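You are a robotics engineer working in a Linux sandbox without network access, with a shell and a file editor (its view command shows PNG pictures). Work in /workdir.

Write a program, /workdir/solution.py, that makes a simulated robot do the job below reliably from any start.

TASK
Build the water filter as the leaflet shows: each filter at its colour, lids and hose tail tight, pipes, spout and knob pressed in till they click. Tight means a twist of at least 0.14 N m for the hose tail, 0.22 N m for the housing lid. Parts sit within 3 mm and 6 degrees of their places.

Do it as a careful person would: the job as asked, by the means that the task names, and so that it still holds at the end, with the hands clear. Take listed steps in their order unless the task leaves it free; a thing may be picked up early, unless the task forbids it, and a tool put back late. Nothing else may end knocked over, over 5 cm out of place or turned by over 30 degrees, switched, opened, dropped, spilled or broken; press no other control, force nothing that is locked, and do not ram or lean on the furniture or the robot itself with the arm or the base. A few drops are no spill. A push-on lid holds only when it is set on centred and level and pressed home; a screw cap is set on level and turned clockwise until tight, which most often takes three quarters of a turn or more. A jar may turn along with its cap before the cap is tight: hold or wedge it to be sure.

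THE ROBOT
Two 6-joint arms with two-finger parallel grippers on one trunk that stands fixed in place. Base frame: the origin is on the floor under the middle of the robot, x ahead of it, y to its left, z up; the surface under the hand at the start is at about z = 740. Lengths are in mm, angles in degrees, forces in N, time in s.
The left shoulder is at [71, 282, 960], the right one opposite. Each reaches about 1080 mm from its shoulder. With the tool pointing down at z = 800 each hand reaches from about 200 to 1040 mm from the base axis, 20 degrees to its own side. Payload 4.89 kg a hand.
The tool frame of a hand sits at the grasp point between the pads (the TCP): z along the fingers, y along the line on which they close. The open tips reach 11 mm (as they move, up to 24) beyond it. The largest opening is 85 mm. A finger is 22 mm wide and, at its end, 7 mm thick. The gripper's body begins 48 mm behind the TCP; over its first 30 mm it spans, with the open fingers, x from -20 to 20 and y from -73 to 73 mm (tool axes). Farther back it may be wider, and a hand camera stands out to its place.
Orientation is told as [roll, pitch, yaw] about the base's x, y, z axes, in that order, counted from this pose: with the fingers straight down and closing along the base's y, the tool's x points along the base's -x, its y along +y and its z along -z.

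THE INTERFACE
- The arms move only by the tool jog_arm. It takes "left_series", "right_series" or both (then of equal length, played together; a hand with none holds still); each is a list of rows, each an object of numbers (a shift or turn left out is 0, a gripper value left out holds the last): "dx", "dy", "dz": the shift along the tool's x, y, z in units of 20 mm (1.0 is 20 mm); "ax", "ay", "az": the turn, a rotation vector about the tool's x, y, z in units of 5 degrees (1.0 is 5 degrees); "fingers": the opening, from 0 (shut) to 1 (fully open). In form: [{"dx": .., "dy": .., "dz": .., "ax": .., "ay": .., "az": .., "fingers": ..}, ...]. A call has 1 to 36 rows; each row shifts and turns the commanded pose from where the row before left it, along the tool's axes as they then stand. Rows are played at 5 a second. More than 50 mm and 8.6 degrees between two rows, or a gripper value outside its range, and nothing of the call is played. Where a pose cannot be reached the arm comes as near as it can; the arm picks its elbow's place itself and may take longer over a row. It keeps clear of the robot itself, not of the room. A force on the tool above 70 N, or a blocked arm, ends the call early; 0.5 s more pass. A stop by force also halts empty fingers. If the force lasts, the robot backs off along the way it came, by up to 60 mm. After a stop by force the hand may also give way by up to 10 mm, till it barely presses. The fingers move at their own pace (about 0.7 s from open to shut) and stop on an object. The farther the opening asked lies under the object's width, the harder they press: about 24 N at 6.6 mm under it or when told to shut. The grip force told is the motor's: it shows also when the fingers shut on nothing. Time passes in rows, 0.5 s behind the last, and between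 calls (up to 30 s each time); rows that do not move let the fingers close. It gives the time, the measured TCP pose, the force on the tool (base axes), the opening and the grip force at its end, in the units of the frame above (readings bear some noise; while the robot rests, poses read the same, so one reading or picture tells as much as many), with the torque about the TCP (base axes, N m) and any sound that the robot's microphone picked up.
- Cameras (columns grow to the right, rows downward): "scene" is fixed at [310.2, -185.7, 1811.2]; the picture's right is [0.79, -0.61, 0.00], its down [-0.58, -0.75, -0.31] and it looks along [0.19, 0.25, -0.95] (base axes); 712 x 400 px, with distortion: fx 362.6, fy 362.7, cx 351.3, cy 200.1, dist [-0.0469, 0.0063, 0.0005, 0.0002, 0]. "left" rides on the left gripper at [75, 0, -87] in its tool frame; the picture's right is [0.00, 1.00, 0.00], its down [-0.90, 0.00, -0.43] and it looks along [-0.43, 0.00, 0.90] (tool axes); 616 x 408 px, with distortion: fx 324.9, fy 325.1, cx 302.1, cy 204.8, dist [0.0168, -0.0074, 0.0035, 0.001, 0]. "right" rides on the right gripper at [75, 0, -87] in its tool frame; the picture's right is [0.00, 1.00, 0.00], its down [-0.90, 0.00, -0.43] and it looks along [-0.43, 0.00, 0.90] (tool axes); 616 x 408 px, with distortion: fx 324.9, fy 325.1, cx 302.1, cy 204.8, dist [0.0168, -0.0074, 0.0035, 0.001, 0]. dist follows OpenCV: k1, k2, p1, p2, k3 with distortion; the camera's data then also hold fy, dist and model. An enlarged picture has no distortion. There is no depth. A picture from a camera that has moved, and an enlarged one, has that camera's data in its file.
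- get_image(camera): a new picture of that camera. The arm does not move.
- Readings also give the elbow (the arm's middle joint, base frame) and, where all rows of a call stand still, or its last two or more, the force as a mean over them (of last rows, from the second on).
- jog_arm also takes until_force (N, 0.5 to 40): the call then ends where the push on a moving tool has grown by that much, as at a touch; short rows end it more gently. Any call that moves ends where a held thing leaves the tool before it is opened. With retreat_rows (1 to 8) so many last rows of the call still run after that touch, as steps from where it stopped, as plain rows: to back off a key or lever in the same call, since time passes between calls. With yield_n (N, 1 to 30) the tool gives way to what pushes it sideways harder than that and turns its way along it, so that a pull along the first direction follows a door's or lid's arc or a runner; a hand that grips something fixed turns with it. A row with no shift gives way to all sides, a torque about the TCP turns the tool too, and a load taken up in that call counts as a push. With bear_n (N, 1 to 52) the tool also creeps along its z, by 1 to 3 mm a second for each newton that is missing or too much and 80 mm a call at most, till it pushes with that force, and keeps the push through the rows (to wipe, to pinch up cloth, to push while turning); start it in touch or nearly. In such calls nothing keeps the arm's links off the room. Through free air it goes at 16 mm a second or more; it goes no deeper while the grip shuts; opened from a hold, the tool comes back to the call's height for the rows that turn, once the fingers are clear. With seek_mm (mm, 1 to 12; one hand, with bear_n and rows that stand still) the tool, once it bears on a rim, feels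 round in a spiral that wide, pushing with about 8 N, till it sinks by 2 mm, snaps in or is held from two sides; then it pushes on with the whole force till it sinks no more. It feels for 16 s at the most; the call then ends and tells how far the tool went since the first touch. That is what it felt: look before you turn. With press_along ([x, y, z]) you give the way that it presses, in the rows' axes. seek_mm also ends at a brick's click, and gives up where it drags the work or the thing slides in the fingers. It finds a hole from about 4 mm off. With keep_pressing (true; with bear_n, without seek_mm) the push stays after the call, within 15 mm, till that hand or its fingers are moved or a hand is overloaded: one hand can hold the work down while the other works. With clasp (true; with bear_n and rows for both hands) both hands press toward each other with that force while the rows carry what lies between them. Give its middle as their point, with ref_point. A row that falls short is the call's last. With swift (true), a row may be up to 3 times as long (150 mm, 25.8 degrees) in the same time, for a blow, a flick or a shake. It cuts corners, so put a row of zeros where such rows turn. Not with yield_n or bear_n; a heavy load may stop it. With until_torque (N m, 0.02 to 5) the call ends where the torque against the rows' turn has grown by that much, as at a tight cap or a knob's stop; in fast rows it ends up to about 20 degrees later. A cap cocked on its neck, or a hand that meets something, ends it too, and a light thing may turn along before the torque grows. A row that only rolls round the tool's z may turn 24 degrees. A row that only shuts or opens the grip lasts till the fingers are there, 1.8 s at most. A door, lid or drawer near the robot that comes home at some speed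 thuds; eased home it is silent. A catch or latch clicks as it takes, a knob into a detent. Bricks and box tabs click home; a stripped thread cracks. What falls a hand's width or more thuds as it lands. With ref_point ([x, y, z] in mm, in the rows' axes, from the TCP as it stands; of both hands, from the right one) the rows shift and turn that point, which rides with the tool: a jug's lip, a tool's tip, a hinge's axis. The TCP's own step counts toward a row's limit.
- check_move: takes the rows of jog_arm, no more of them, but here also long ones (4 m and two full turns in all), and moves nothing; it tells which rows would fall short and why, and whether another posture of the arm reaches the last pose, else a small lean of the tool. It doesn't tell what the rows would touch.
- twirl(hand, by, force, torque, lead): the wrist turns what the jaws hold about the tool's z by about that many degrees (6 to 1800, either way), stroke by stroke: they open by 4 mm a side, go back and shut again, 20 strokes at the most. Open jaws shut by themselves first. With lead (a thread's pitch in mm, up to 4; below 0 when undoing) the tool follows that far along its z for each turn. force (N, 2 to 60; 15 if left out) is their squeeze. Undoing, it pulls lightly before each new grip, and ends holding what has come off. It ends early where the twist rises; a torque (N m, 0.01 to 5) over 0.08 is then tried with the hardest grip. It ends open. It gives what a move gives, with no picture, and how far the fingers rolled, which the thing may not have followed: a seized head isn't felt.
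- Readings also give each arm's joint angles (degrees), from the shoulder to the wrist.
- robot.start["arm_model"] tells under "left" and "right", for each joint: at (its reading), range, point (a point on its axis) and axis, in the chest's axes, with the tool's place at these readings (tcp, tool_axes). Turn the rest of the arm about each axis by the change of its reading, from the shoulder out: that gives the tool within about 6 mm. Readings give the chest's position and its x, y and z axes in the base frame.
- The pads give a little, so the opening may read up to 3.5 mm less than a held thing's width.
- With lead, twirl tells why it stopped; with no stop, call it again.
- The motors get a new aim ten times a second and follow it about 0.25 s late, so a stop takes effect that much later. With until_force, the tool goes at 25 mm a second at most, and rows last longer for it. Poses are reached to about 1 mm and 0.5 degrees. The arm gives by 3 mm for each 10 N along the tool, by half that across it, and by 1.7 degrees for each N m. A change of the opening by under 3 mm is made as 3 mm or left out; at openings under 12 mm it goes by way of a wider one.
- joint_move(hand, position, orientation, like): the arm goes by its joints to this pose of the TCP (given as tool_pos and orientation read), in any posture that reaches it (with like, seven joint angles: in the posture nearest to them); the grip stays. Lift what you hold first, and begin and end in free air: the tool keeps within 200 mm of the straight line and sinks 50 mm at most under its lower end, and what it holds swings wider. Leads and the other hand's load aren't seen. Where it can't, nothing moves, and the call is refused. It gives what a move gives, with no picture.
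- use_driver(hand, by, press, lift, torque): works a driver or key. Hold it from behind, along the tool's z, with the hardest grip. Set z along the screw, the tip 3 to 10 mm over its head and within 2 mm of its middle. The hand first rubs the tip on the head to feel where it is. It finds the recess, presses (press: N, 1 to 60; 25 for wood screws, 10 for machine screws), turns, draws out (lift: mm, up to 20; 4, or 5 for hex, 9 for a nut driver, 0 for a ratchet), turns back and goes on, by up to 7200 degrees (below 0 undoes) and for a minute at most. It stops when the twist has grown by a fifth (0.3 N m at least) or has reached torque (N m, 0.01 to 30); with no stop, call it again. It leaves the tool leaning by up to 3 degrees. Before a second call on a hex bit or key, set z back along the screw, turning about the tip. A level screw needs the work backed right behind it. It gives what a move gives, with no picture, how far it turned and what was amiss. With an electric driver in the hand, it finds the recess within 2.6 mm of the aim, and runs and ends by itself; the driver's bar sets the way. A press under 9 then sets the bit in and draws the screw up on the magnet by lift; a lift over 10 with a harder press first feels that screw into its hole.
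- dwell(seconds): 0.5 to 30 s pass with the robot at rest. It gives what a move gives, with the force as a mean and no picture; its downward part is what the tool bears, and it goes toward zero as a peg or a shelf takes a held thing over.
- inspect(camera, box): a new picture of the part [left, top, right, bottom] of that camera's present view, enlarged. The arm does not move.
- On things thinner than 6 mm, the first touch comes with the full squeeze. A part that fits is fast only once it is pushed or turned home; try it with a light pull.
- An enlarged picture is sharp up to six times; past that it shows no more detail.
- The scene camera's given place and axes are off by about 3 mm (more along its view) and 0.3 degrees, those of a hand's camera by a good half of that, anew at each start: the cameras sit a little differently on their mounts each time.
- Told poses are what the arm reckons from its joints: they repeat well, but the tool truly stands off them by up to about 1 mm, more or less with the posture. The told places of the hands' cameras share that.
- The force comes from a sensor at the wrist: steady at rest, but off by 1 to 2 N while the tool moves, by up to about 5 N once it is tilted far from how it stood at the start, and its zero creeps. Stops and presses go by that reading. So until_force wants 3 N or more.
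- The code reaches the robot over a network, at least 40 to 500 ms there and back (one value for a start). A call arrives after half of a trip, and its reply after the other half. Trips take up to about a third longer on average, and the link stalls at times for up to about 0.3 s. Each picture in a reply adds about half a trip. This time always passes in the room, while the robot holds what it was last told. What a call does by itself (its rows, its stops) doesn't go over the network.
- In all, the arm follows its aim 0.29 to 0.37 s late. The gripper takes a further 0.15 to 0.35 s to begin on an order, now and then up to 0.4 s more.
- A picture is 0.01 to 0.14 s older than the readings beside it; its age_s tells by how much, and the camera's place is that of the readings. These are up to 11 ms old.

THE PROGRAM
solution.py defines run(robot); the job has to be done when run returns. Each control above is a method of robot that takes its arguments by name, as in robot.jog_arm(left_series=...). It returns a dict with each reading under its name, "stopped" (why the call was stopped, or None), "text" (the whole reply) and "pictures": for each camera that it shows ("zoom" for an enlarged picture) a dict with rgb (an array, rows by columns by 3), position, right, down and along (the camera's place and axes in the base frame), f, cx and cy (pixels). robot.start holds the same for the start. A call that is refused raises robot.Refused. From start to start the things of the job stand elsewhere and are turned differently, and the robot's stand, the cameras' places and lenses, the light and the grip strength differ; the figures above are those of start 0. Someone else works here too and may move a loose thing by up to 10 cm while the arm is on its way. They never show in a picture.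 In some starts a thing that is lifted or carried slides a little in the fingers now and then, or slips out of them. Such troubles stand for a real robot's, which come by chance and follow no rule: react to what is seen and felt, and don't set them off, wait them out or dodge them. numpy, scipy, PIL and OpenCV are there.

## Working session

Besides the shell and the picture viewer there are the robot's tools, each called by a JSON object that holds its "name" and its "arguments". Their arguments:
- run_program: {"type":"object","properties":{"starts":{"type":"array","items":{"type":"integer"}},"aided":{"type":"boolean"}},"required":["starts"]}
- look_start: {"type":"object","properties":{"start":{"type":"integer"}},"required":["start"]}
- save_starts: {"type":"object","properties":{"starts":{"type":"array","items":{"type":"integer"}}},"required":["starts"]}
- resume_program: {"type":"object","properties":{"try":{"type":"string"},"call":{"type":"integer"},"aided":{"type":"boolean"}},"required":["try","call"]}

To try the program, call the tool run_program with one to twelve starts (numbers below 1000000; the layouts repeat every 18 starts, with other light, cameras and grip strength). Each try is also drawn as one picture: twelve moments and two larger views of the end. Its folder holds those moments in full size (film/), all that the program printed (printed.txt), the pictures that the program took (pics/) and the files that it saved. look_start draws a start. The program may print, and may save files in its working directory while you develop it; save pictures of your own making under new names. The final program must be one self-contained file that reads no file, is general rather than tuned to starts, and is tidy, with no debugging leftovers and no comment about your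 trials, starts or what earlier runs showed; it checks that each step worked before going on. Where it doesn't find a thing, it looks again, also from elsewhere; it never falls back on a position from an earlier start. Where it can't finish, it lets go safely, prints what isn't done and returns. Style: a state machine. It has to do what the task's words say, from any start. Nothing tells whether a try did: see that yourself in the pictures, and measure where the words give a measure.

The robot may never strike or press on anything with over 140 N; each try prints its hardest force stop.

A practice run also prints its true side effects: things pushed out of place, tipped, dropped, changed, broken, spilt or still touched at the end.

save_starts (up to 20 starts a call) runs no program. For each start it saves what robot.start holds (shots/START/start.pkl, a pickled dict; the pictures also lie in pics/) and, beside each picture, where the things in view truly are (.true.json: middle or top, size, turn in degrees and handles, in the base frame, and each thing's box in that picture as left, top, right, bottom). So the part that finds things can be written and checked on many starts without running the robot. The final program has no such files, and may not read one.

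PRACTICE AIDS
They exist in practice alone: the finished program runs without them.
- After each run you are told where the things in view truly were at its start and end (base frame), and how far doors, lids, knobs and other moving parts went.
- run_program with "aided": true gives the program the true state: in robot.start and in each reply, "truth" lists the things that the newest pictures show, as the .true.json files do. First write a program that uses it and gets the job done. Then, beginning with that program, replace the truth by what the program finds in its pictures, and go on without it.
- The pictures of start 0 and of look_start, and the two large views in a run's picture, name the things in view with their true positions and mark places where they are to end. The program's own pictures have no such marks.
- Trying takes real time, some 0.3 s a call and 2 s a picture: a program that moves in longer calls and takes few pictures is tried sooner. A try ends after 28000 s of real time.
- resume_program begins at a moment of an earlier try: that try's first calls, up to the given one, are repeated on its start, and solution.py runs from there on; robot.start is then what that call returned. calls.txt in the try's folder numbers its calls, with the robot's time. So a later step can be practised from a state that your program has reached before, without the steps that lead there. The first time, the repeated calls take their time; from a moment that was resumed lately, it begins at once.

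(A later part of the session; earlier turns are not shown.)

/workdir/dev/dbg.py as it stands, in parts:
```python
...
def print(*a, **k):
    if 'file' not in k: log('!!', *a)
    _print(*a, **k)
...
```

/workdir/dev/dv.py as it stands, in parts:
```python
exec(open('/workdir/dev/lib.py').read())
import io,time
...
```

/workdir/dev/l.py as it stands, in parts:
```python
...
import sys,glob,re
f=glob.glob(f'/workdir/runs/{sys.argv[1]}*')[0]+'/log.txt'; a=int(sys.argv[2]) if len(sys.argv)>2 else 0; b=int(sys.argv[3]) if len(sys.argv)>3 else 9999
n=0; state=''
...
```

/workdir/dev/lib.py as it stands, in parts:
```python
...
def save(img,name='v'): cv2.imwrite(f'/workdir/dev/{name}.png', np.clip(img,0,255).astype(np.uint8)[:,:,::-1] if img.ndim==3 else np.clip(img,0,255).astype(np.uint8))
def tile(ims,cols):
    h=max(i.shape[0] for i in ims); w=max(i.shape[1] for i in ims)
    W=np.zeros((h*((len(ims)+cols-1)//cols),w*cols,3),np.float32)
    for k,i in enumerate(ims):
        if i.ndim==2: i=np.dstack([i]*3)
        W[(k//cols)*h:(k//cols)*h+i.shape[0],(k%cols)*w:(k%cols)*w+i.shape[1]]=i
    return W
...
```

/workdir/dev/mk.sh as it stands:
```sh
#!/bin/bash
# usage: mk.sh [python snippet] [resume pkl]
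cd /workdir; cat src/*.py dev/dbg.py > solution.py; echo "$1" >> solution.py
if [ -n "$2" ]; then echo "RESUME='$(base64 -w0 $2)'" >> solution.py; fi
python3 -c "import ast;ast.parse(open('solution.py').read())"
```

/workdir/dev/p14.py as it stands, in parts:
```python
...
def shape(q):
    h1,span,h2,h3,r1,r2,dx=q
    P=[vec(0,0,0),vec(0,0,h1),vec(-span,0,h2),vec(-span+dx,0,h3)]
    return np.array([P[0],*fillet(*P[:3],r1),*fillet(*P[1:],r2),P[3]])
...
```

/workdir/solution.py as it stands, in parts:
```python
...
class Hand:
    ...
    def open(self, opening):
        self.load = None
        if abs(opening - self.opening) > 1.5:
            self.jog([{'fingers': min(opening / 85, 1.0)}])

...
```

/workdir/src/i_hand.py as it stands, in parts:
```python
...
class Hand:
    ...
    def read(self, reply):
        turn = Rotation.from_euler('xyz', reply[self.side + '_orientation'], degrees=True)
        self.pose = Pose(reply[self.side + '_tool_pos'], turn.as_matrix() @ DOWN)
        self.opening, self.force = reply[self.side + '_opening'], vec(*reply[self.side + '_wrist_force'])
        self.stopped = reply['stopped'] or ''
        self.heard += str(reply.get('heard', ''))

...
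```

{"name": "run_program", "arguments": {"starts": [400,401,402,403,404,405,406,407,408,409,410,411]}}

```text
start 400: the program ran to its end; ended at 1108 s after 420 calls; force stops 0; side effects: none; picture: runs/029_start400/film.png
truly, at the start (base frame, mm): drip cup middle [560.0, -87.0, 763.0], turned -66.0 degrees; filter housing middle [763.0, 342.0, 802.0], turned -77.0 degrees; sediment filter middle [574.0, 269.0, 798.0], turned 139.0 degrees; housing seal middle [531.0, 185.0, 761.0], turned -90.0 degrees; filter housing middle [639.0, 360.0, 802.0], turned -91.0 degrees; carbon filter middle [506.0, 272.0, 798.0], turned 104.0 degrees; housing seal middle [516.0, -168.0, 761.0], turned -90.0 degrees; filter housing middle [498.0, 366.0, 802.0], turned -169.0 degrees; mineral filter middle [709.0, 239.0, 798.0], turned -142.0 degrees; housing seal middle [516.0, -252.0, 761.0], turned -90.0 degrees; hose tail middle [561.0, 72.0, 763.0], turned -65.0 degrees; flow knob middle [515.0, 6.0, 760.0], turned 50.0 degrees; housing lid middle [611.0, -230.0, 768.0], turned -90.0 degrees; link pipe middle [711.0, -221.0, 835.0], turned -90.0 degrees; housing lid middle [611.0, -330.0, 768.0], turned -90.0 degrees; link pipe middle [711.0, -267.0, 835.0], turned -90.0 degrees
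truly, at the end (base frame, mm): drip cup middle [657.0, -130.0, 773.0], turned -66.0 degrees; filter housing middle [681.0, 105.0, 812.0], turned -89.0 degrees; sediment filter middle [681.0, 105.0, 826.0], turned 126.0 degrees; housing seal middle [681.0, 104.0, 852.0], turned -107.0 degrees; filter housing middle [681.0, -65.0, 812.0], turned -179.0 degrees; carbon filter middle [680.0, 20.0, 826.0], turned 90.0 degrees; housing seal middle [681.0, 19.0, 852.0], turned -117.0 degrees; filter housing middle [681.0, 20.0, 812.0], turned -179.0 degrees; mineral filter middle [680.0, -66.0, 826.0], turned -177.0 degrees; housing seal middle [681.0, -66.0, 852.0], turned -118.0 degrees; hose tail middle [723.0, 162.0, 792.0], turned -105.0 degrees; flow knob middle [649.0, 162.0, 785.0], turned 45.0 degrees; housing lid middle [681.0, 105.0, 871.0], turned -72.0 degrees; link pipe middle [705.0, 105.0, 842.0], turned -90.0 degrees; housing lid middle [681.0, 20.0, 871.0], turned -75.0 degrees; link pipe middle [705.0, 20.0, 842.0], turned -90.0 degrees
Trouble: the lid slipped out of the fingers.

start 401: the program ran to its end; ended at 1153 s after 454 calls; force stops 0; side effects: none; picture: runs/029_start401/film.png
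truly, at the start (base frame, mm): drip cup middle [446.0, -85.0, 763.0], turned -90.0 degrees; filter housing middle [667.0, 401.0, 802.0], turned -119.0 degrees; sediment filter middle [539.0, 272.0, 798.0], turned -90.0 degrees; housing seal middle [431.0, 185.0, 761.0], turned -90.0 degrees; filter housing middle [360.0, 172.0, 802.0], turned 1.0 degrees; carbon filter middle [447.0, 272.0, 798.0], turned -90.0 degrees; housing seal middle [416.0, -168.0, 761.0], turned -90.0 degrees; filter housing middle [389.0, 362.0, 802.0], turned 142.0 degrees; mineral filter middle [689.0, 141.0, 798.0], turned 171.0 degrees; housing seal middle [416.0, -252.0, 761.0], turned -90.0 degrees; hose tail middle [456.0, 31.0, 763.0], turned 75.0 degrees; flow knob middle [406.0, -11.0, 760.0], turned 86.0 degrees; housing lid middle [499.0, -243.0, 768.0], turned -68.0 degrees; link pipe middle [611.0, -221.0, 835.0], turned -90.0 degrees; housing lid middle [511.0, -330.0, 768.0], turned -90.0 degrees; link pipe middle [611.0, -267.0, 835.0], turned -90.0 degrees
truly, at the end (base frame, mm): drip cup middle [557.0, -130.0, 773.0], turned -80.0 degrees; filter housing middle [581.0, 20.0, 812.0], turned -179.0 degrees; sediment filter middle [581.0, 104.0, 826.0], turned -114.0 degrees; housing seal middle [581.0, 105.0, 852.0], turned -104.0 degrees; filter housing middle [580.0, 105.0, 812.0], turned 1.0 degrees; carbon filter middle [580.0, 21.0, 826.0], turned -118.0 degrees; housing seal middle [580.0, 20.0, 852.0], turned -117.0 degrees; filter housing middle [581.0, -65.0, 812.0], turned 91.0 degrees; mineral filter middle [580.0, -64.0, 826.0], turned 140.0 degrees; housing seal middle [581.0, -65.0, 852.0], turned -110.0 degrees; hose tail middle [622.0, 162.0, 792.0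], turned 153.0 degrees; flow knob middle [548.0, 162.0, 785.0], turned 69.0 degrees; housing lid middle [580.0, 105.0, 871.0], turned -47.0 degrees; link pipe middle [604.0, 20.0, 842.0], turned -90.0 degrees; housing lid middle [581.0, 20.0, 871.0], turned -73.0 degrees; housing lid middle [581.0, -65.0, 871.0], turned 130.0 degrees
Trouble: the drip cup was missed.
Trouble: the housing does not go in.

start 402: the program ran to its end; ended at 935 s after 367 calls; force stops 0; side effects: none; picture: runs/029_start402/film.png
truly, at the start (base frame, mm): drip cup middle [602.0, -46.0, 763.0], turned 83.0 degrees; filter housing middle [778.0, 409.0, 802.0], turned -115.0 degrees; sediment filter middle [734.0, 239.0, 798.0], turned -38.0 degrees; housing seal middle [581.0, 185.0, 761.0], turned -90.0 degrees; filter housing middle [689.0, 360.0, 802.0], turned -91.0 degrees; carbon filter middle [558.0, 257.0, 798.0], turned -54.0 degrees; housing seal middle [566.0, -168.0, 761.0], turned -90.0 degrees; filter housing middle [565.0, 362.0, 802.0], turned -167.0 degrees; mineral filter middle [838.0, 175.0, 798.0], turned 40.0 degrees; housing seal middle [566.0, -252.0, 761.0], turned -90.0 degrees; hose tail middle [613.0, 102.0, 763.0], turned 23.0 degrees; flow knob middle [596.0, 10.0, 760.0], turned -90.0 degrees; housing lid middle [676.0, -238.0, 768.0], turned -49.0 degrees; link pipe middle [761.0, -221.0, 835.0], turned -90.0 degrees; housing lid middle [661.0, -330.0, 768.0], turned -90.0 degrees; link pipe middle [761.0, -267.0, 835.0], turned -90.0 degrees
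truly, at the end (base frame, mm): drip cup middle [707.0, -130.0, 773.0], turned 38.0 degrees; filter housing middle [731.0, 20.0, 812.0], turned -179.0 degrees; sediment filter middle [731.0, 104.0, 826.0], turned -49.0 degrees; housing seal middle [731.0, 105.0, 852.0], turned -103.0 degrees; filter housing middle [731.0, -65.0, 812.0], turned -179.0 degrees; carbon filter middle [730.0, 20.0, 826.0], turned -67.0 degrees; housing seal middle [731.0, 20.0, 852.0], turned -117.0 degrees; filter housing middle [731.0, 105.0, 812.0], turned -179.0 degrees; mineral filter middle [730.0, -65.0, 826.0], turned 28.0 degrees; housing seal middle [730.0, -65.0, 852.0], turned -119.0 degrees; hose tail middle [773.0, 162.0, 792.0], turned -148.0 degrees; flow knob middle [699.0, 162.0, 785.0], turned -90.0 degrees; housing lid middle [731.0, 105.0, 871.0], turned -24.0 degrees; link pipe middle [755.0, 105.0, 842.0], turned -90.0 degrees; housing lid middle [731.0, -65.0, 871.0], turned -92.0 degrees; link pipe middle [754.0, 20.0, 842.0], turned -90.0 degrees

start 403: the program ran to its end; ended at 1098 s after 424 calls; force stops 0; side effects: none; picture: runs/029_start403/film.png
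truly, at the start (base frame, mm): drip cup middle [497.0, -69.0, 763.0], turned -93.0 degrees; filter housing middle [740.0, 346.0, 802.0], turned 154.0 degrees; sediment filter middle [596.0, 254.0, 798.0], turned -146.0 degrees; housing seal middle [481.0, 185.0, 761.0], turned -90.0 degrees; filter housing middle [640.0, 370.0, 802.0], turned -176.0 degrees; carbon filter middle [497.0, 272.0, 798.0], turned -90.0 degrees; housing seal middle [466.0, -168.0, 761.0], turned -90.0 degrees; filter housing middle [548.0, 366.0, 802.0], turned -96.0 degrees; mineral filter middle [677.0, 242.0, 798.0], turned -112.0 degrees; housing seal middle [466.0, -252.0, 761.0], turned -90.0 degrees; hose tail middle [473.0, 78.0, 763.0], turned 16.0 degrees; flow knob middle [529.0, -11.0, 760.0], turned 8.0 degrees; housing lid middle [550.0, -236.0, 768.0], turned -169.0 degrees; link pipe middle [661.0, -221.0, 835.0], turned -90.0 degrees; housing lid middle [561.0, -330.0, 768.0], turned -90.0 degrees; link pipe middle [661.0, -267.0, 835.0], turned -90.0 degrees
truly, at the end (base frame, mm): drip cup middle [607.0, -130.0, 773.0], turned -108.0 degrees; filter housing middle [631.0, 20.0, 812.0], turned 91.0 degrees; sediment filter middle [630.0, 106.0, 826.0], turned -156.0 degrees; housing seal middle [631.0, 106.0, 852.0], turned -105.0 degrees; filter housing middle [631.0, 105.0, 812.0], turned -179.0 degrees; carbon filter middle [630.0, 20.0, 826.0], turned -117.0 degrees; housing seal middle [631.0, 20.0, 852.0], turned -117.0 degrees; filter housing middle [631.0, -65.0, 812.0], turned -179.0 degrees; mineral filter middle [630.0, -65.0, 826.0], turned -140.0 degrees; housing seal middle [631.0, -65.0, 852.0], turned -119.0 degrees; hose tail middle [673.0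, 162.0, 792.0], turned 151.0 degrees; flow knob middle [599.0, 162.0, 785.0], turned 4.0 degrees; housing lid middle [631.0, 105.0, 871.0], turned -154.0 degrees; link pipe middle [655.0, 105.0, 842.0], turned -90.0 degrees; housing lid middle [631.0, 20.0, 871.0], turned -78.0 degrees; link pipe middle [654.0, 20.0, 842.0], turned -90.0 degrees
Trouble: the knob was missed.
Trouble: the housing slipped out of the fingers.

start 404: the program ran to its end; ended at 1211 s after 458 calls; force stops 0; side effects: none; picture: runs/029_start404/film.png
truly, at the start (base frame, mm): drip cup middle [537.0, -107.0, 763.0], turned 6.0 degrees; filter housing middle [721.0, 346.0, 802.0], turned 34.0 degrees; sediment filter middle [630.0, 172.0, 798.0], turned 2.0 degrees; housing seal middle [531.0, 135.0, 761.0], turned -90.0 degrees; filter housing middle [630.0, 357.0, 802.0], turned -71.0 degrees; carbon filter middle [547.0, 222.0, 798.0], turned -90.0 degrees; housing seal middle [516.0, -218.0, 761.0], turned -90.0 degrees; filter housing middle [520.0, 356.0, 802.0], turned 19.0 degrees; mineral filter middle [791.0, 169.0, 798.0], turned -34.0 degrees; housing seal middle [516.0, -302.0, 761.0], turned -90.0 degrees; hose tail middle [587.0, 88.0, 763.0], turned -179.0 degrees; flow knob middle [527.0, -38.0, 760.0], turned 175.0 degrees; housing lid middle [611.0, -280.0, 768.0], turned -90.0 degrees; link pipe middle [711.0, -271.0, 835.0], turned -90.0 degrees; housing lid middle [607.0, -434.0, 768.0], turned 83.0 degrees; link pipe middle [711.0, -317.0, 835.0], turned -90.0 degrees
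truly, at the end (base frame, mm): drip cup middle [659.0, -177.0, 773.0], turned -23.0 degrees; filter housing middle [680.0, -26.0, 812.0], turned 2.0 degrees; sediment filter middle [678.0, 59.0, 826.0], turned 2.0 degrees; housing seal middle [679.0, 59.0, 852.0], turned -104.0 degrees; filter housing middle [682.0, -112.0, 812.0], turned -89.0 degrees; carbon filter middle [680.0, -27.0, 826.0], turned -105.0 degrees; housing seal middle [680.0, -26.0, 852.0], turned -119.0 degrees; filter housing middle [679.0, 58.0, 812.0], turned 2.0 degrees; mineral filter middle [680.0, -112.0, 826.0], turned -46.0 degrees; hose tail middle [720.0, 116.0, 792.0], turned 24.0 degrees; flow knob middle [646.0, 115.0, 785.0], turned -124.0 degrees; housing lid middle [679.0, 58.0, 871.0], turned -70.0 degrees; link pipe middle [704.0, -26.0, 842.0], turned -89.0 degrees; housing lid middle [682.0, -112.0, 871.0], turned 132.0 degrees; link pipe middle [703.0, 59.0, 842.0], turned -89.0 degrees; housing lid middle [680.0, -26.0, 871.0], turned -59.0 degrees
Trouble: the housing does not go in.

start 405: the program ran to its end; ended at 1120 s after 459 calls; force stops 0; side effects: none; picture: runs/029_start405/film.png
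truly, at the start (base frame, mm): drip cup middle [560.0, -93.0, 763.0], turned 159.0 degrees; filter housing middle [809.0, 509.0, 766.0], turned 7.0 degrees; sediment filter middle [723.0, 232.0, 798.0], turned 165.0 degrees; housing seal middle [581.0, 185.0, 761.0], turned -90.0 degrees; filter housing middle [693.0, 382.0, 802.0], turned 76.0 degrees; carbon filter middle [575.0, 276.0, 798.0], turned -137.0 degrees; housing seal middle [566.0, -168.0, 761.0], turned -90.0 degrees; filter housing middle [552.0, 379.0, 802.0], turned 8.0 degrees; mineral filter middle [817.0, 284.0, 798.0], turned -94.0 degrees; housing seal middle [566.0, -252.0, 761.0], turned -90.0 degrees; hose tail middle [613.0, 92.0, 763.0], turned -69.0 degrees; flow knob middle [596.0, 10.0, 760.0], turned -90.0 degrees; housing lid middle [661.0, -230.0, 768.0], turned -90.0 degrees; link pipe middle [761.0, -221.0, 835.0], turned -90.0 degrees; housing lid middle [657.0, -401.0, 765.0], turned 170.0 degrees; link pipe middle [761.0, -267.0, 835.0], turned -90.0 degrees
truly, at the end (base frame, mm): drip cup middle [707.0, -130.0, 773.0], turned 145.0 degrees; filter housing middle [731.0, -65.0, 812.0], turned 91.0 degrees; sediment filter middle [730.0, 105.0, 826.0], turned 154.0 degrees; housing seal middle [731.0, 105.0, 852.0], turned -99.0 degrees; filter housing middle [731.0, 20.0, 812.0], turned 1.0 degrees; carbon filter middle [731.0, 19.0, 826.0], turned -156.0 degrees; housing seal middle [731.0, 21.0, 852.0], turned -118.0 degrees; filter housing middle [731.0, 105.0, 812.0], turned 1.0 degrees; mineral filter middle [730.0, -65.0, 826.0], turned -124.0 degrees; housing seal middle [731.0, -65.0, 852.0], turned -121.0 degrees; hose tail middle [773.0, 162.0, 792.0],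 turned -177.0 degrees; flow knob middle [699.0, 162.0, 785.0], turned -30.0 degrees; housing lid middle [731.0, 20.0, 871.0], turned -84.0 degrees; link pipe middle [755.0, 105.0, 842.0], turned -90.0 degrees; housing lid middle [731.0, -65.0, 871.0], turned -134.0 degrees; link pipe middle [755.0, 20.0, 842.0], turned -90.0 degrees
Trouble: the fingers met something on their way to the drip cup.
Trouble: the left hand did not arrive: it fell short.
Trouble: the left hand did not arrive: it fell short.

start 406: the program ran to its end; ended at 1130 s after 426 calls; force stops 0; side effects: none; picture: runs/029_start406/film.png
truly, at the start (base frame, mm): drip cup middle [463.0, -121.0, 763.0], turned 92.0 degrees; filter housing middle [741.0, 227.0, 802.0], turned 2.0 degrees; sediment filter middle [554.0, 155.0, 798.0], turned 80.0 degrees; housing seal middle [481.0, 85.0, 761.0], turned -90.0 degrees; filter housing middle [552.0, 403.0, 766.0], turned -143.0 degrees; carbon filter middle [497.0, 172.0, 798.0], turned -90.0 degrees; housing seal middle [466.0, -268.0, 761.0], turned -90.0 degrees; filter housing middle [411.0, 187.0, 802.0], turned -105.0 degrees; mineral filter middle [647.0, 146.0, 798.0], turned 175.0 degrees; housing seal middle [466.0, -352.0, 761.0], turned -90.0 degrees; hose tail middle [538.0, 68.0, 763.0], turned -12.0 degrees; flow knob middle [478.0, -61.0, 760.0], turned -35.0 degrees; housing lid middle [562.0, -345.0, 768.0], turned -143.0 degrees; link pipe middle [661.0, -321.0, 835.0], turned -90.0 degrees; housing lid middle [561.0, -430.0, 768.0], turned -90.0 degrees; link pipe middle [661.0, -367.0, 835.0], turned -90.0 degrees
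truly, at the end (base frame, mm): drip cup middle [607.0, -230.0, 773.0], turned 61.0 degrees; filter housing middle [630.0, -165.0, 812.0], turned -179.0 degrees; sediment filter middle [629.0, 4.0, 826.0], turned 67.0 degrees; housing seal middle [631.0, 6.0, 852.0], turned -115.0 degrees; filter housing middle [630.0, -80.0, 812.0], turned 91.0 degrees; carbon filter middle [630.0, -81.0, 826.0], turned -107.0 degrees; housing seal middle [630.0, -81.0, 852.0], turned -112.0 degrees; filter housing middle [630.0, 5.0, 812.0], turned -89.0 degrees; mineral filter middle [629.0, -165.0, 826.0], turned 162.0 degrees; housing seal middle [631.0, -165.0, 852.0], turned -133.0 degrees; hose tail middle [672.0, 62.0, 792.0], turned -148.0 degrees; flow knob middle [598.0, 62.0, 785.0], turned -7.0 degrees; housing lid middle [630.0, 5.0, 871.0], turned -92.0 degrees; link pipe middle [654.0, 5.0, 842.0], turned -90.0 degrees; housing lid middle [630.0, -165.0, 871.0], turned -90.0 degrees; link pipe middle [654.0, -80.0, 842.0], turned -90.0 degrees
Trouble: the knob slipped out of the fingers.
Trouble: the housing slipped out of the fingers.

start 407: the program ran to its end; ended at 1127 s after 429 calls; force stops 0; side effects: none; picture: runs/029_start407/film.png
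truly, at the start (base frame, mm): drip cup middle [659.0, -63.0, 763.0], turned 101.0 degrees; filter housing middle [1034.0, 393.0, 766.0], turned 114.0 degrees; sediment filter middle [759.0, 247.0, 798.0], turned 19.0 degrees; housing seal middle [681.0, 185.0, 761.0], turned -90.0 degrees; filter housing middle [706.0, 488.0, 766.0], turned -34.0 degrees; carbon filter middle [697.0, 272.0, 798.0], turned -90.0 degrees; housing seal middle [666.0, -168.0, 761.0], turned -90.0 degrees; filter housing middle [618.0, 108.0, 802.0], turned 165.0 degrees; mineral filter middle [851.0, 272.0, 798.0], turned -120.0 degrees; housing seal middle [666.0, -252.0, 761.0], turned -90.0 degrees; hose tail middle [706.0, 83.0, 763.0], turned 97.0 degrees; flow knob middle [730.0, -21.0, 760.0], turned 139.0 degrees; housing lid middle [761.0, -230.0, 768.0], turned -90.0 degrees; link pipe middle [861.0, -221.0, 835.0], turned -90.0 degrees; housing lid middle [761.0, -330.0, 768.0], turned -90.0 degrees; link pipe middle [861.0, -267.0, 835.0], turned -90.0 degrees
truly, at the end (base frame, mm): drip cup middle [807.0, -130.0, 773.0], turned 100.0 degrees; filter housing middle [831.0, -65.0, 812.0], turned -179.0 degrees; sediment filter middle [830.0, 106.0, 826.0], turned 3.0 degrees; housing seal middle [831.0, 105.0, 852.0], turned -104.0 degrees; filter housing middle [831.0, 20.0, 812.0], turned -179.0 degrees; carbon filter middle [832.0, 20.0, 826.0], turned -105.0 degrees; housing seal middle [831.0, 20.0, 852.0], turned -106.0 degrees; filter housing middle [831.0, 105.0, 812.0], turned -179.0 degrees; mineral filter middle [830.0, -65.0, 826.0], turned -151.0 degrees; housing seal middle [830.0, -64.0, 852.0], turned -71.0 degrees; hose tail middle [873.0, 162.0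, 792.0], turned -155.0 degrees; flow knob middle [799.0, 162.0, 785.0], turned 153.0 degrees; housing lid middle [831.0, 105.0, 871.0], turned -49.0 degrees; link pipe middle [854.0, 105.0, 842.0], turned -91.0 degrees; housing lid middle [831.0, 20.0, 871.0], turned -105.0 degrees; link pipe middle [854.0, 20.0, 842.0], turned -90.0 degrees

start 408: the program ran to its end; ended at 1023 s after 382 calls; force stops 0; side effects: none; picture: runs/029_start408/film.png
truly, at the start (base frame, mm): drip cup middle [611.0, -26.0, 763.0], turned 166.0 degrees; filter housing middle [832.0, 381.0, 802.0], turned 94.0 degrees; sediment filter middle [689.0, 272.0, 798.0], turned -90.0 degrees; housing seal middle [581.0, 185.0, 761.0], turned -90.0 degrees; filter housing middle [689.0, 360.0, 802.0], turned -91.0 degrees; carbon filter middle [561.0, 266.0, 798.0], turned -64.0 degrees; housing seal middle [566.0, -168.0, 761.0], turned -90.0 degrees; filter housing middle [569.0, 379.0, 802.0], turned -28.0 degrees; mineral filter middle [824.0, 242.0, 798.0], turned 175.0 degrees; housing seal middle [566.0, -252.0, 761.0], turned -90.0 degrees; hose tail middle [553.0, 123.0, 763.0], turned 98.0 degrees; flow knob middle [623.0, 38.0, 760.0], turned 26.0 degrees; housing lid middle [661.0, -230.0, 768.0], turned -90.0 degrees; link pipe middle [761.0, -221.0, 835.0], turned -90.0 degrees; housing lid middle [661.0, -330.0, 768.0], turned -90.0 degrees; link pipe middle [761.0, -267.0, 835.0], turned -90.0 degrees
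truly, at the end (base frame, mm): drip cup middle [707.0, -130.0, 773.0], turned 152.0 degrees; filter housing middle [731.0, 105.0, 812.0], turned 91.0 degrees; sediment filter middle [730.0, 105.0, 826.0], turned -104.0 degrees; housing seal middle [731.0, 105.0, 852.0], turned -105.0 degrees; filter housing middle [731.0, -65.0, 812.0], turned -179.0 degrees; carbon filter middle [730.0, 19.0, 826.0], turned -77.0 degrees; housing seal middle [730.0, 20.0, 852.0], turned -111.0 degrees; filter housing middle [731.0, 20.0, 812.0], turned -89.0 degrees; mineral filter middle [730.0, -66.0, 826.0], turned 140.0 degrees; housing seal middle [731.0, -65.0, 852.0], turned -119.0 degrees; hose tail middle [773.0, 162.0, 792.0], turned -173.0 degrees; flow knob middle [699.0, 162.0, 785.0], turned 26.0 degrees; housing lid middle [731.0, 105.0, 871.0], turned -70.0 degrees; link pipe middle [754.0, 105.0, 842.0], turned -90.0 degrees; housing lid middle [731.0, -65.0, 871.0], turned -90.0 degrees; link pipe middle [754.0, 20.0, 842.0], turned -90.0 degrees
Trouble: the mineral filter slipped out of the fingers.

start 409: the program ran to its end; ended at 1171 s after 455 calls; force stops 0; side effects: none; picture: runs/029_start409/film.png
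truly, at the start (base frame, mm): drip cup middle [584.0, -164.0, 763.0], turned 40.0 degrees; filter housing middle [835.0, 224.0, 802.0], turned -36.0 degrees; sediment filter middle [755.0, 199.0, 798.0], turned -100.0 degrees; housing seal middle [581.0, 85.0, 761.0], turned -90.0 degrees; filter housing middle [745.0, 292.0, 802.0], turned 88.0 degrees; carbon filter middle [606.0, 189.0, 798.0], turned -4.0 degrees; housing seal middle [566.0, -268.0, 761.0], turned -90.0 degrees; filter housing middle [527.0, 281.0, 802.0], turned 3.0 degrees; mineral filter middle [821.0, 140.0, 798.0], turned 63.0 degrees; housing seal middle [566.0, -352.0, 761.0], turned -90.0 degrees; hose tail middle [580.0, -6.0, 763.0], turned -159.0 degrees; flow knob middle [596.0, -90.0, 760.0], turned -90.0 degrees; housing lid middle [669.0, -319.0, 768.0], turned 83.0 degrees; link pipe middle [761.0, -321.0, 835.0], turned -90.0 degrees; housing lid middle [628.0, -502.0, 765.0], turned -71.0 degrees; link pipe middle [761.0, -367.0, 835.0], turned -90.0 degrees
truly, at the end (base frame, mm): drip cup middle [707.0, -230.0, 773.0], turned 72.0 degrees; filter housing middle [731.0, -80.0, 812.0], turned -89.0 degrees; sediment filter middle [731.0, 5.0, 826.0], turned -113.0 degrees; housing seal middle [732.0, 5.0, 852.0], turned -126.0 degrees; filter housing middle [731.0, -165.0, 812.0], turned 90.0 degrees; carbon filter middle [731.0, -81.0, 826.0], turned -18.0 degrees; housing seal middle [732.0, -80.0, 852.0], turned -109.0 degrees; filter housing middle [732.0, 5.0, 812.0], turned 0.0 degrees; hose tail middle [774.0, 62.0, 792.0], turned 42.0 degrees; flow knob middle [700.0, 62.0, 785.0], turned -75.0 degrees; housing lid middle [731.0, -80.0, 871.0], turned 66.0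 degrees; link pipe middle [755.0, -80.0, 842.0], turned -90.0 degrees; housing lid middle [731.0, -165.0, 871.0], turned 47.0 degrees; link pipe middle [755.0, 5.0, 842.0], turned -90.0 degrees; housing lid middle [732.0, 5.0, 871.0], turned 14.0 degrees; link pipe middle [754.0, -165.0, 842.0], turned -91.0 degrees
Trouble: the drip cup was missed.
Trouble: the lid slipped out of the fingers.

start 410: the program ran to its end; ended at 1153 s after 424 calls; force stops 0; side effects: none; picture: runs/029_start410/film.png
truly, at the start (base frame, mm): drip cup middle [574.0, -191.0, 763.0], turned -121.0 degrees; filter housing middle [753.0, 388.0, 766.0], turned 36.0 degrees; sediment filter middle [665.0, 186.0, 798.0], turned 31.0 degrees; housing seal middle [581.0, 85.0, 761.0], turned -90.0 degrees; filter housing middle [747.0, 210.0, 802.0], turned 116.0 degrees; carbon filter middle [578.0, 150.0, 798.0], turned -172.0 degrees; housing seal middle [566.0, -268.0, 761.0], turned -90.0 degrees; filter housing middle [538.0, 285.0, 802.0], turned 54.0 degrees; mineral filter middle [826.0, 194.0, 798.0], turned -46.0 degrees; housing seal middle [566.0, -352.0, 761.0], turned -90.0 degrees; hose tail middle [596.0, 5.0, 767.0], turned -90.0 degrees; flow knob middle [569.0, -102.0, 760.0], turned 176.0 degrees; housing lid middle [661.0, -330.0, 768.0], turned -90.0 degrees; link pipe middle [761.0, -321.0, 835.0], turned -90.0 degrees; housing lid middle [661.0, -430.0, 768.0], turned -90.0 degrees; link pipe middle [761.0, -367.0, 835.0], turned -90.0 degrees
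truly, at the end (base frame, mm): drip cup middle [708.0, -230.0, 773.0], turned -166.0 degrees; filter housing middle [731.0, -164.0, 812.0], turned 1.0 degrees; sediment filter middle [730.0, 6.0, 826.0], turned 34.0 degrees; housing seal middle [731.0, 5.0, 852.0], turned -119.0 degrees; filter housing middle [731.0, -80.0, 812.0], turned 91.0 degrees; carbon filter middle [730.0, -80.0, 826.0], turned 178.0 degrees; filter housing middle [731.0, 5.0, 812.0], turned 1.0 degrees; mineral filter middle [731.0, -164.0, 826.0], turned -76.0 degrees; housing seal middle [731.0, -79.0, 852.0], turned -74.0 degrees; hose tail middle [772.0, 62.0, 792.0], turned -86.0 degrees; flow knob middle [698.0, 62.0, 785.0], turned -166.0 degrees; housing lid middle [731.0, 5.0, 871.0], turned -57.0 degrees; link pipe middle [754.0, 6.0, 842.0], turned -90.0 degrees; housing lid middle [731.0, -164.0, 871.0], turned -87.0 degrees; link pipe middle [754.0, -80.0, 842.0], turned -90.0 degrees; housing lid middle [731.0, -80.0, 871.0], turned -17.0 degrees
Trouble: the seal slipped out of the fingers.
Trouble: the spout slipped out of the fingers.

start 411: the program ran to its end; ended at 1000 s after 369 calls; force stops 0; side effects: none; picture: runs/029_start411/film.png
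truly, at the start (base frame, mm): drip cup middle [607.0, -159.0, 763.0], turned -96.0 degrees; filter housing middle [806.0, 278.0, 802.0], turned -100.0 degrees; sediment filter middle [660.0, 154.0, 798.0], turned 126.0 degrees; housing seal middle [581.0, 85.0, 761.0], turned -90.0 degrees; filter housing middle [708.0, 260.0, 802.0], turned 180.0 degrees; carbon filter middle [597.0, 172.0, 798.0], turned -90.0 degrees; housing seal middle [566.0, -268.0, 761.0], turned -90.0 degrees; filter housing middle [567.0, 241.0, 802.0], turned 160.0 degrees; mineral filter middle [772.0, 124.0, 798.0], turned 180.0 degrees; housing seal middle [566.0, -352.0, 761.0], turned -90.0 degrees; hose tail middle [609.0, 19.0, 763.0], turned 100.0 degrees; flow knob middle [575.0, -56.0, 760.0], turned 92.0 degrees; housing lid middle [663.0, -340.0, 768.0], turned 96.0 degrees; link pipe middle [761.0, -321.0, 835.0], turned -90.0 degrees; housing lid middle [661.0, -430.0, 768.0], turned -90.0 degrees; link pipe middle [761.0, -367.0, 835.0], turned -90.0 degrees
truly, at the end (base frame, mm): drip cup middle [708.0, -230.0, 773.0], turned -111.0 degrees; filter housing middle [731.0, -80.0, 812.0], turned -179.0 degrees; sediment filter middle [732.0, 6.0, 826.0], turned 133.0 degrees; filter housing middle [731.0, 5.0, 812.0], turned -179.0 degrees; carbon filter middle [730.0, -80.0, 826.0], turned -107.0 degrees; housing seal middle [731.0, -79.0, 852.0], turned -72.0 degrees; filter housing middle [731.0, -165.0, 812.0], turned -179.0 degrees; mineral filter middle [731.0, -166.0, 826.0], turned -178.0 degrees; housing seal middle [730.0, 5.0, 852.0], turned -71.0 degrees; hose tail middle [773.0, 62.0, 792.0], turned -173.0 degrees; flow knob middle [699.0, 62.0, 785.0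], turned 92.0 degrees; housing lid middle [731.0, 5.0, 871.0], turned 140.0 degrees; link pipe middle [754.0, 5.0, 842.0], turned -90.0 degrees; housing lid middle [731.0, -165.0, 871.0], turned -89.0 degrees; link pipe middle [754.0, -80.0, 842.0], turned -90.0 degrees; housing lid middle [731.0, -80.0, 871.0], turned -4.0 degrees
```

```bash
cd /workdir; cp solution.py solution_029.py; ls runs/029_start400 runs/029_start400/film; ls runs/029_start400/pics | tail -3; python -c "
from PIL import Image
print(Image.open('runs/029_start400/film.png').size)"
```

```text
runs/029_start400:
calls.txt
film
film.png
pics
printed.txt
solution.py

runs/029_start400/film:
00_0s.png
01_22s.png
02_69s.png
03_100s.png
04_128s.png
05_253s.png
06_321s.png
07_451s.png
08_558s.png
09_716s.png
10_1011s.png
11_1108s.png
460_right.png
462_right.json
462_right.png
(1280, 1000)
```

View /workdir/runs/029_start404/film.png

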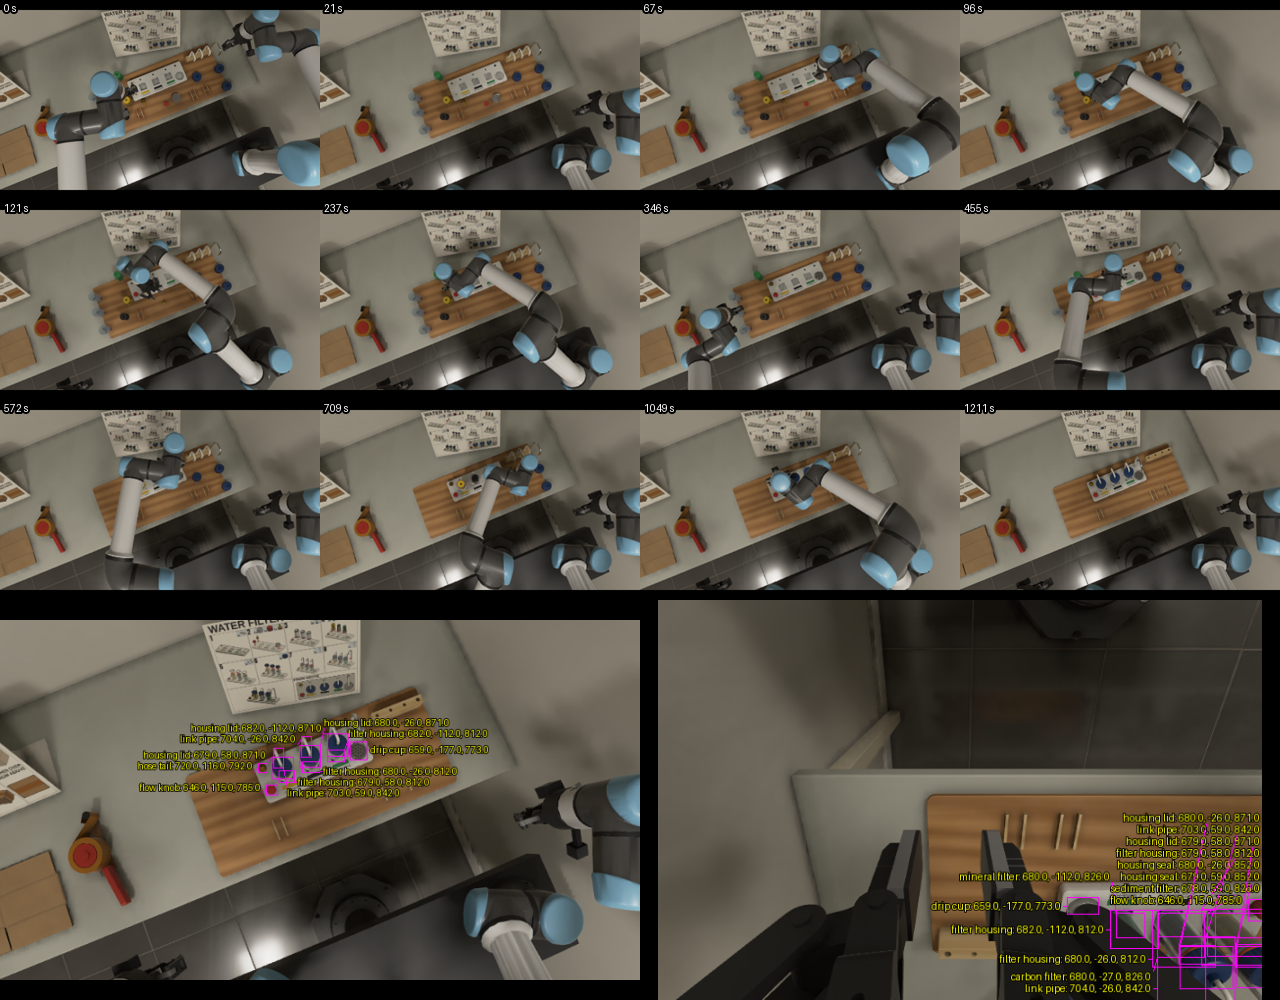

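```bash
cd /workdir; cat > dev/ends.py <<'E'
exec(open('/workdir/dev/lib.py').read())
ims=[]
for d in sorted(glob.glob(f'/workdir/runs/{sys.argv[1]}*')):
    im=cv2.imread(sorted(glob.glob(d+'/film/*.png'))[-1])[:,:,::-1].astype(np.float32)
    r,g,b=cv2.split(cv2.GaussianBlur(im,(0,0),1)); m=((b>1.5*r+8)&(b<130)&(b>1.25*g)).astype(np.uint8); m[:, int(im.shape[1]*.75):]=0; m[int(im.shape[0]*.6):]=0
    y,x=np.median(np.argwhere(m),0); k=2.4
    M=np.array([[k,0,210-k*x],[0,k,150-k*y]]); c=cv2.warpAffine(im,M,(420,300),flags=cv2.INTER_CUBIC); c=np.ascontiguousarray(c*130/c.mean())
    cv2.putText(c,d[-3:],(4,16),0,.6,(255,255,0),2); ims.append(c)
save(tile(ims,3))
E
python dev/ends.py 029
```

```text
(no output)
```

View /workdir/dev/v.png

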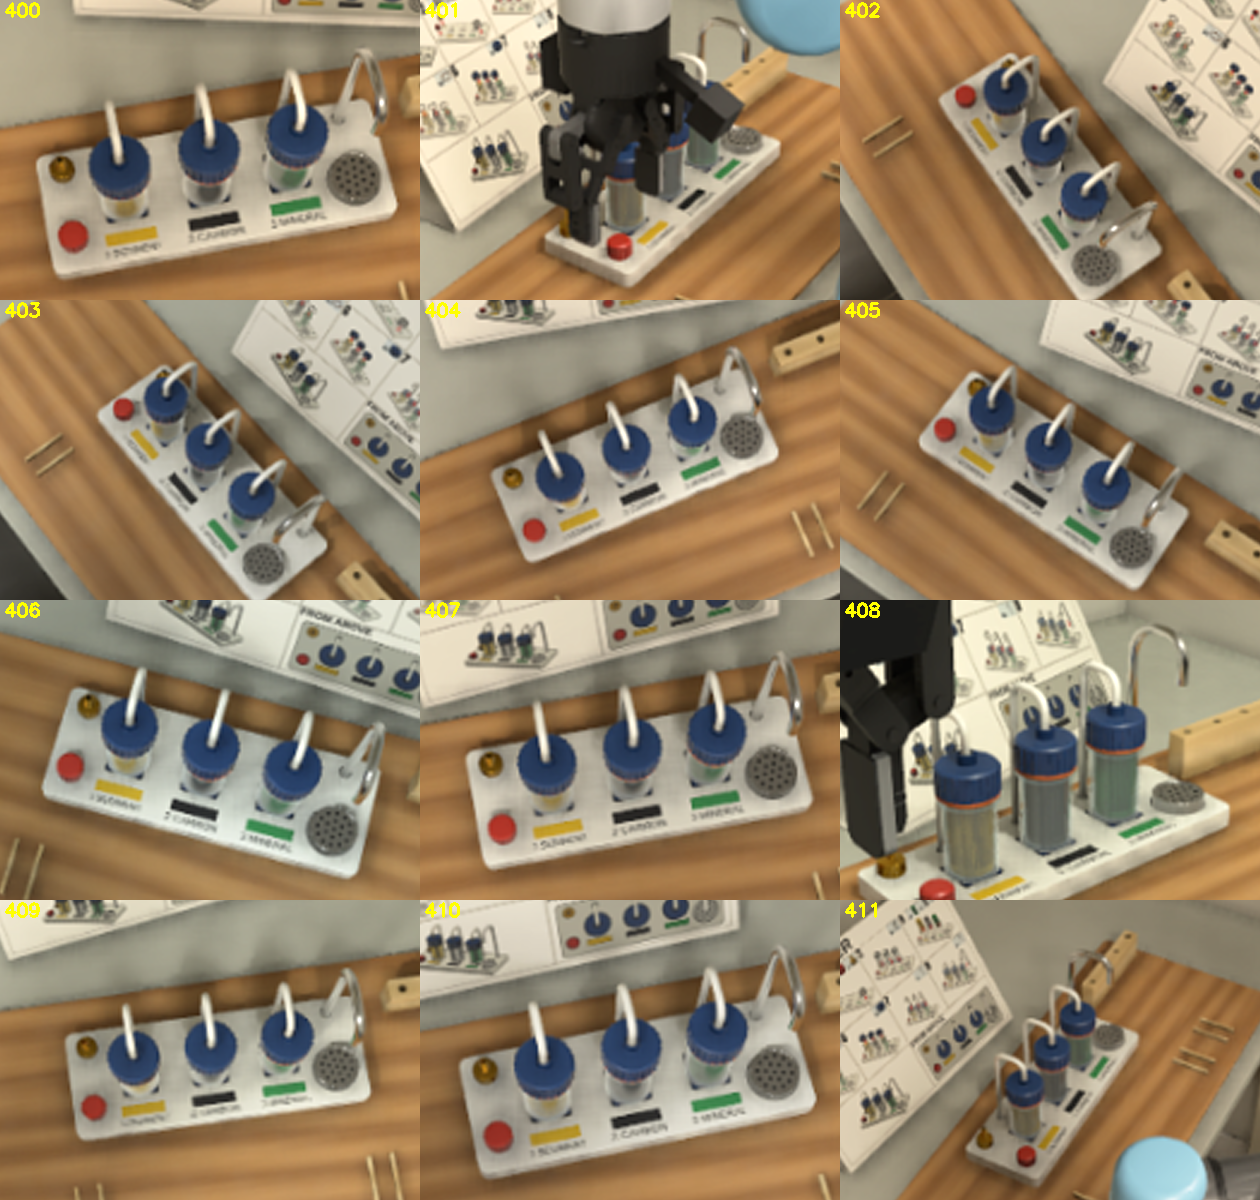

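```bash
cd /workdir; dev/mk.sh "STOP=lambda j,n: j.bench.steps and j.bench.steps[6].done"
```

```text
(no output)
```

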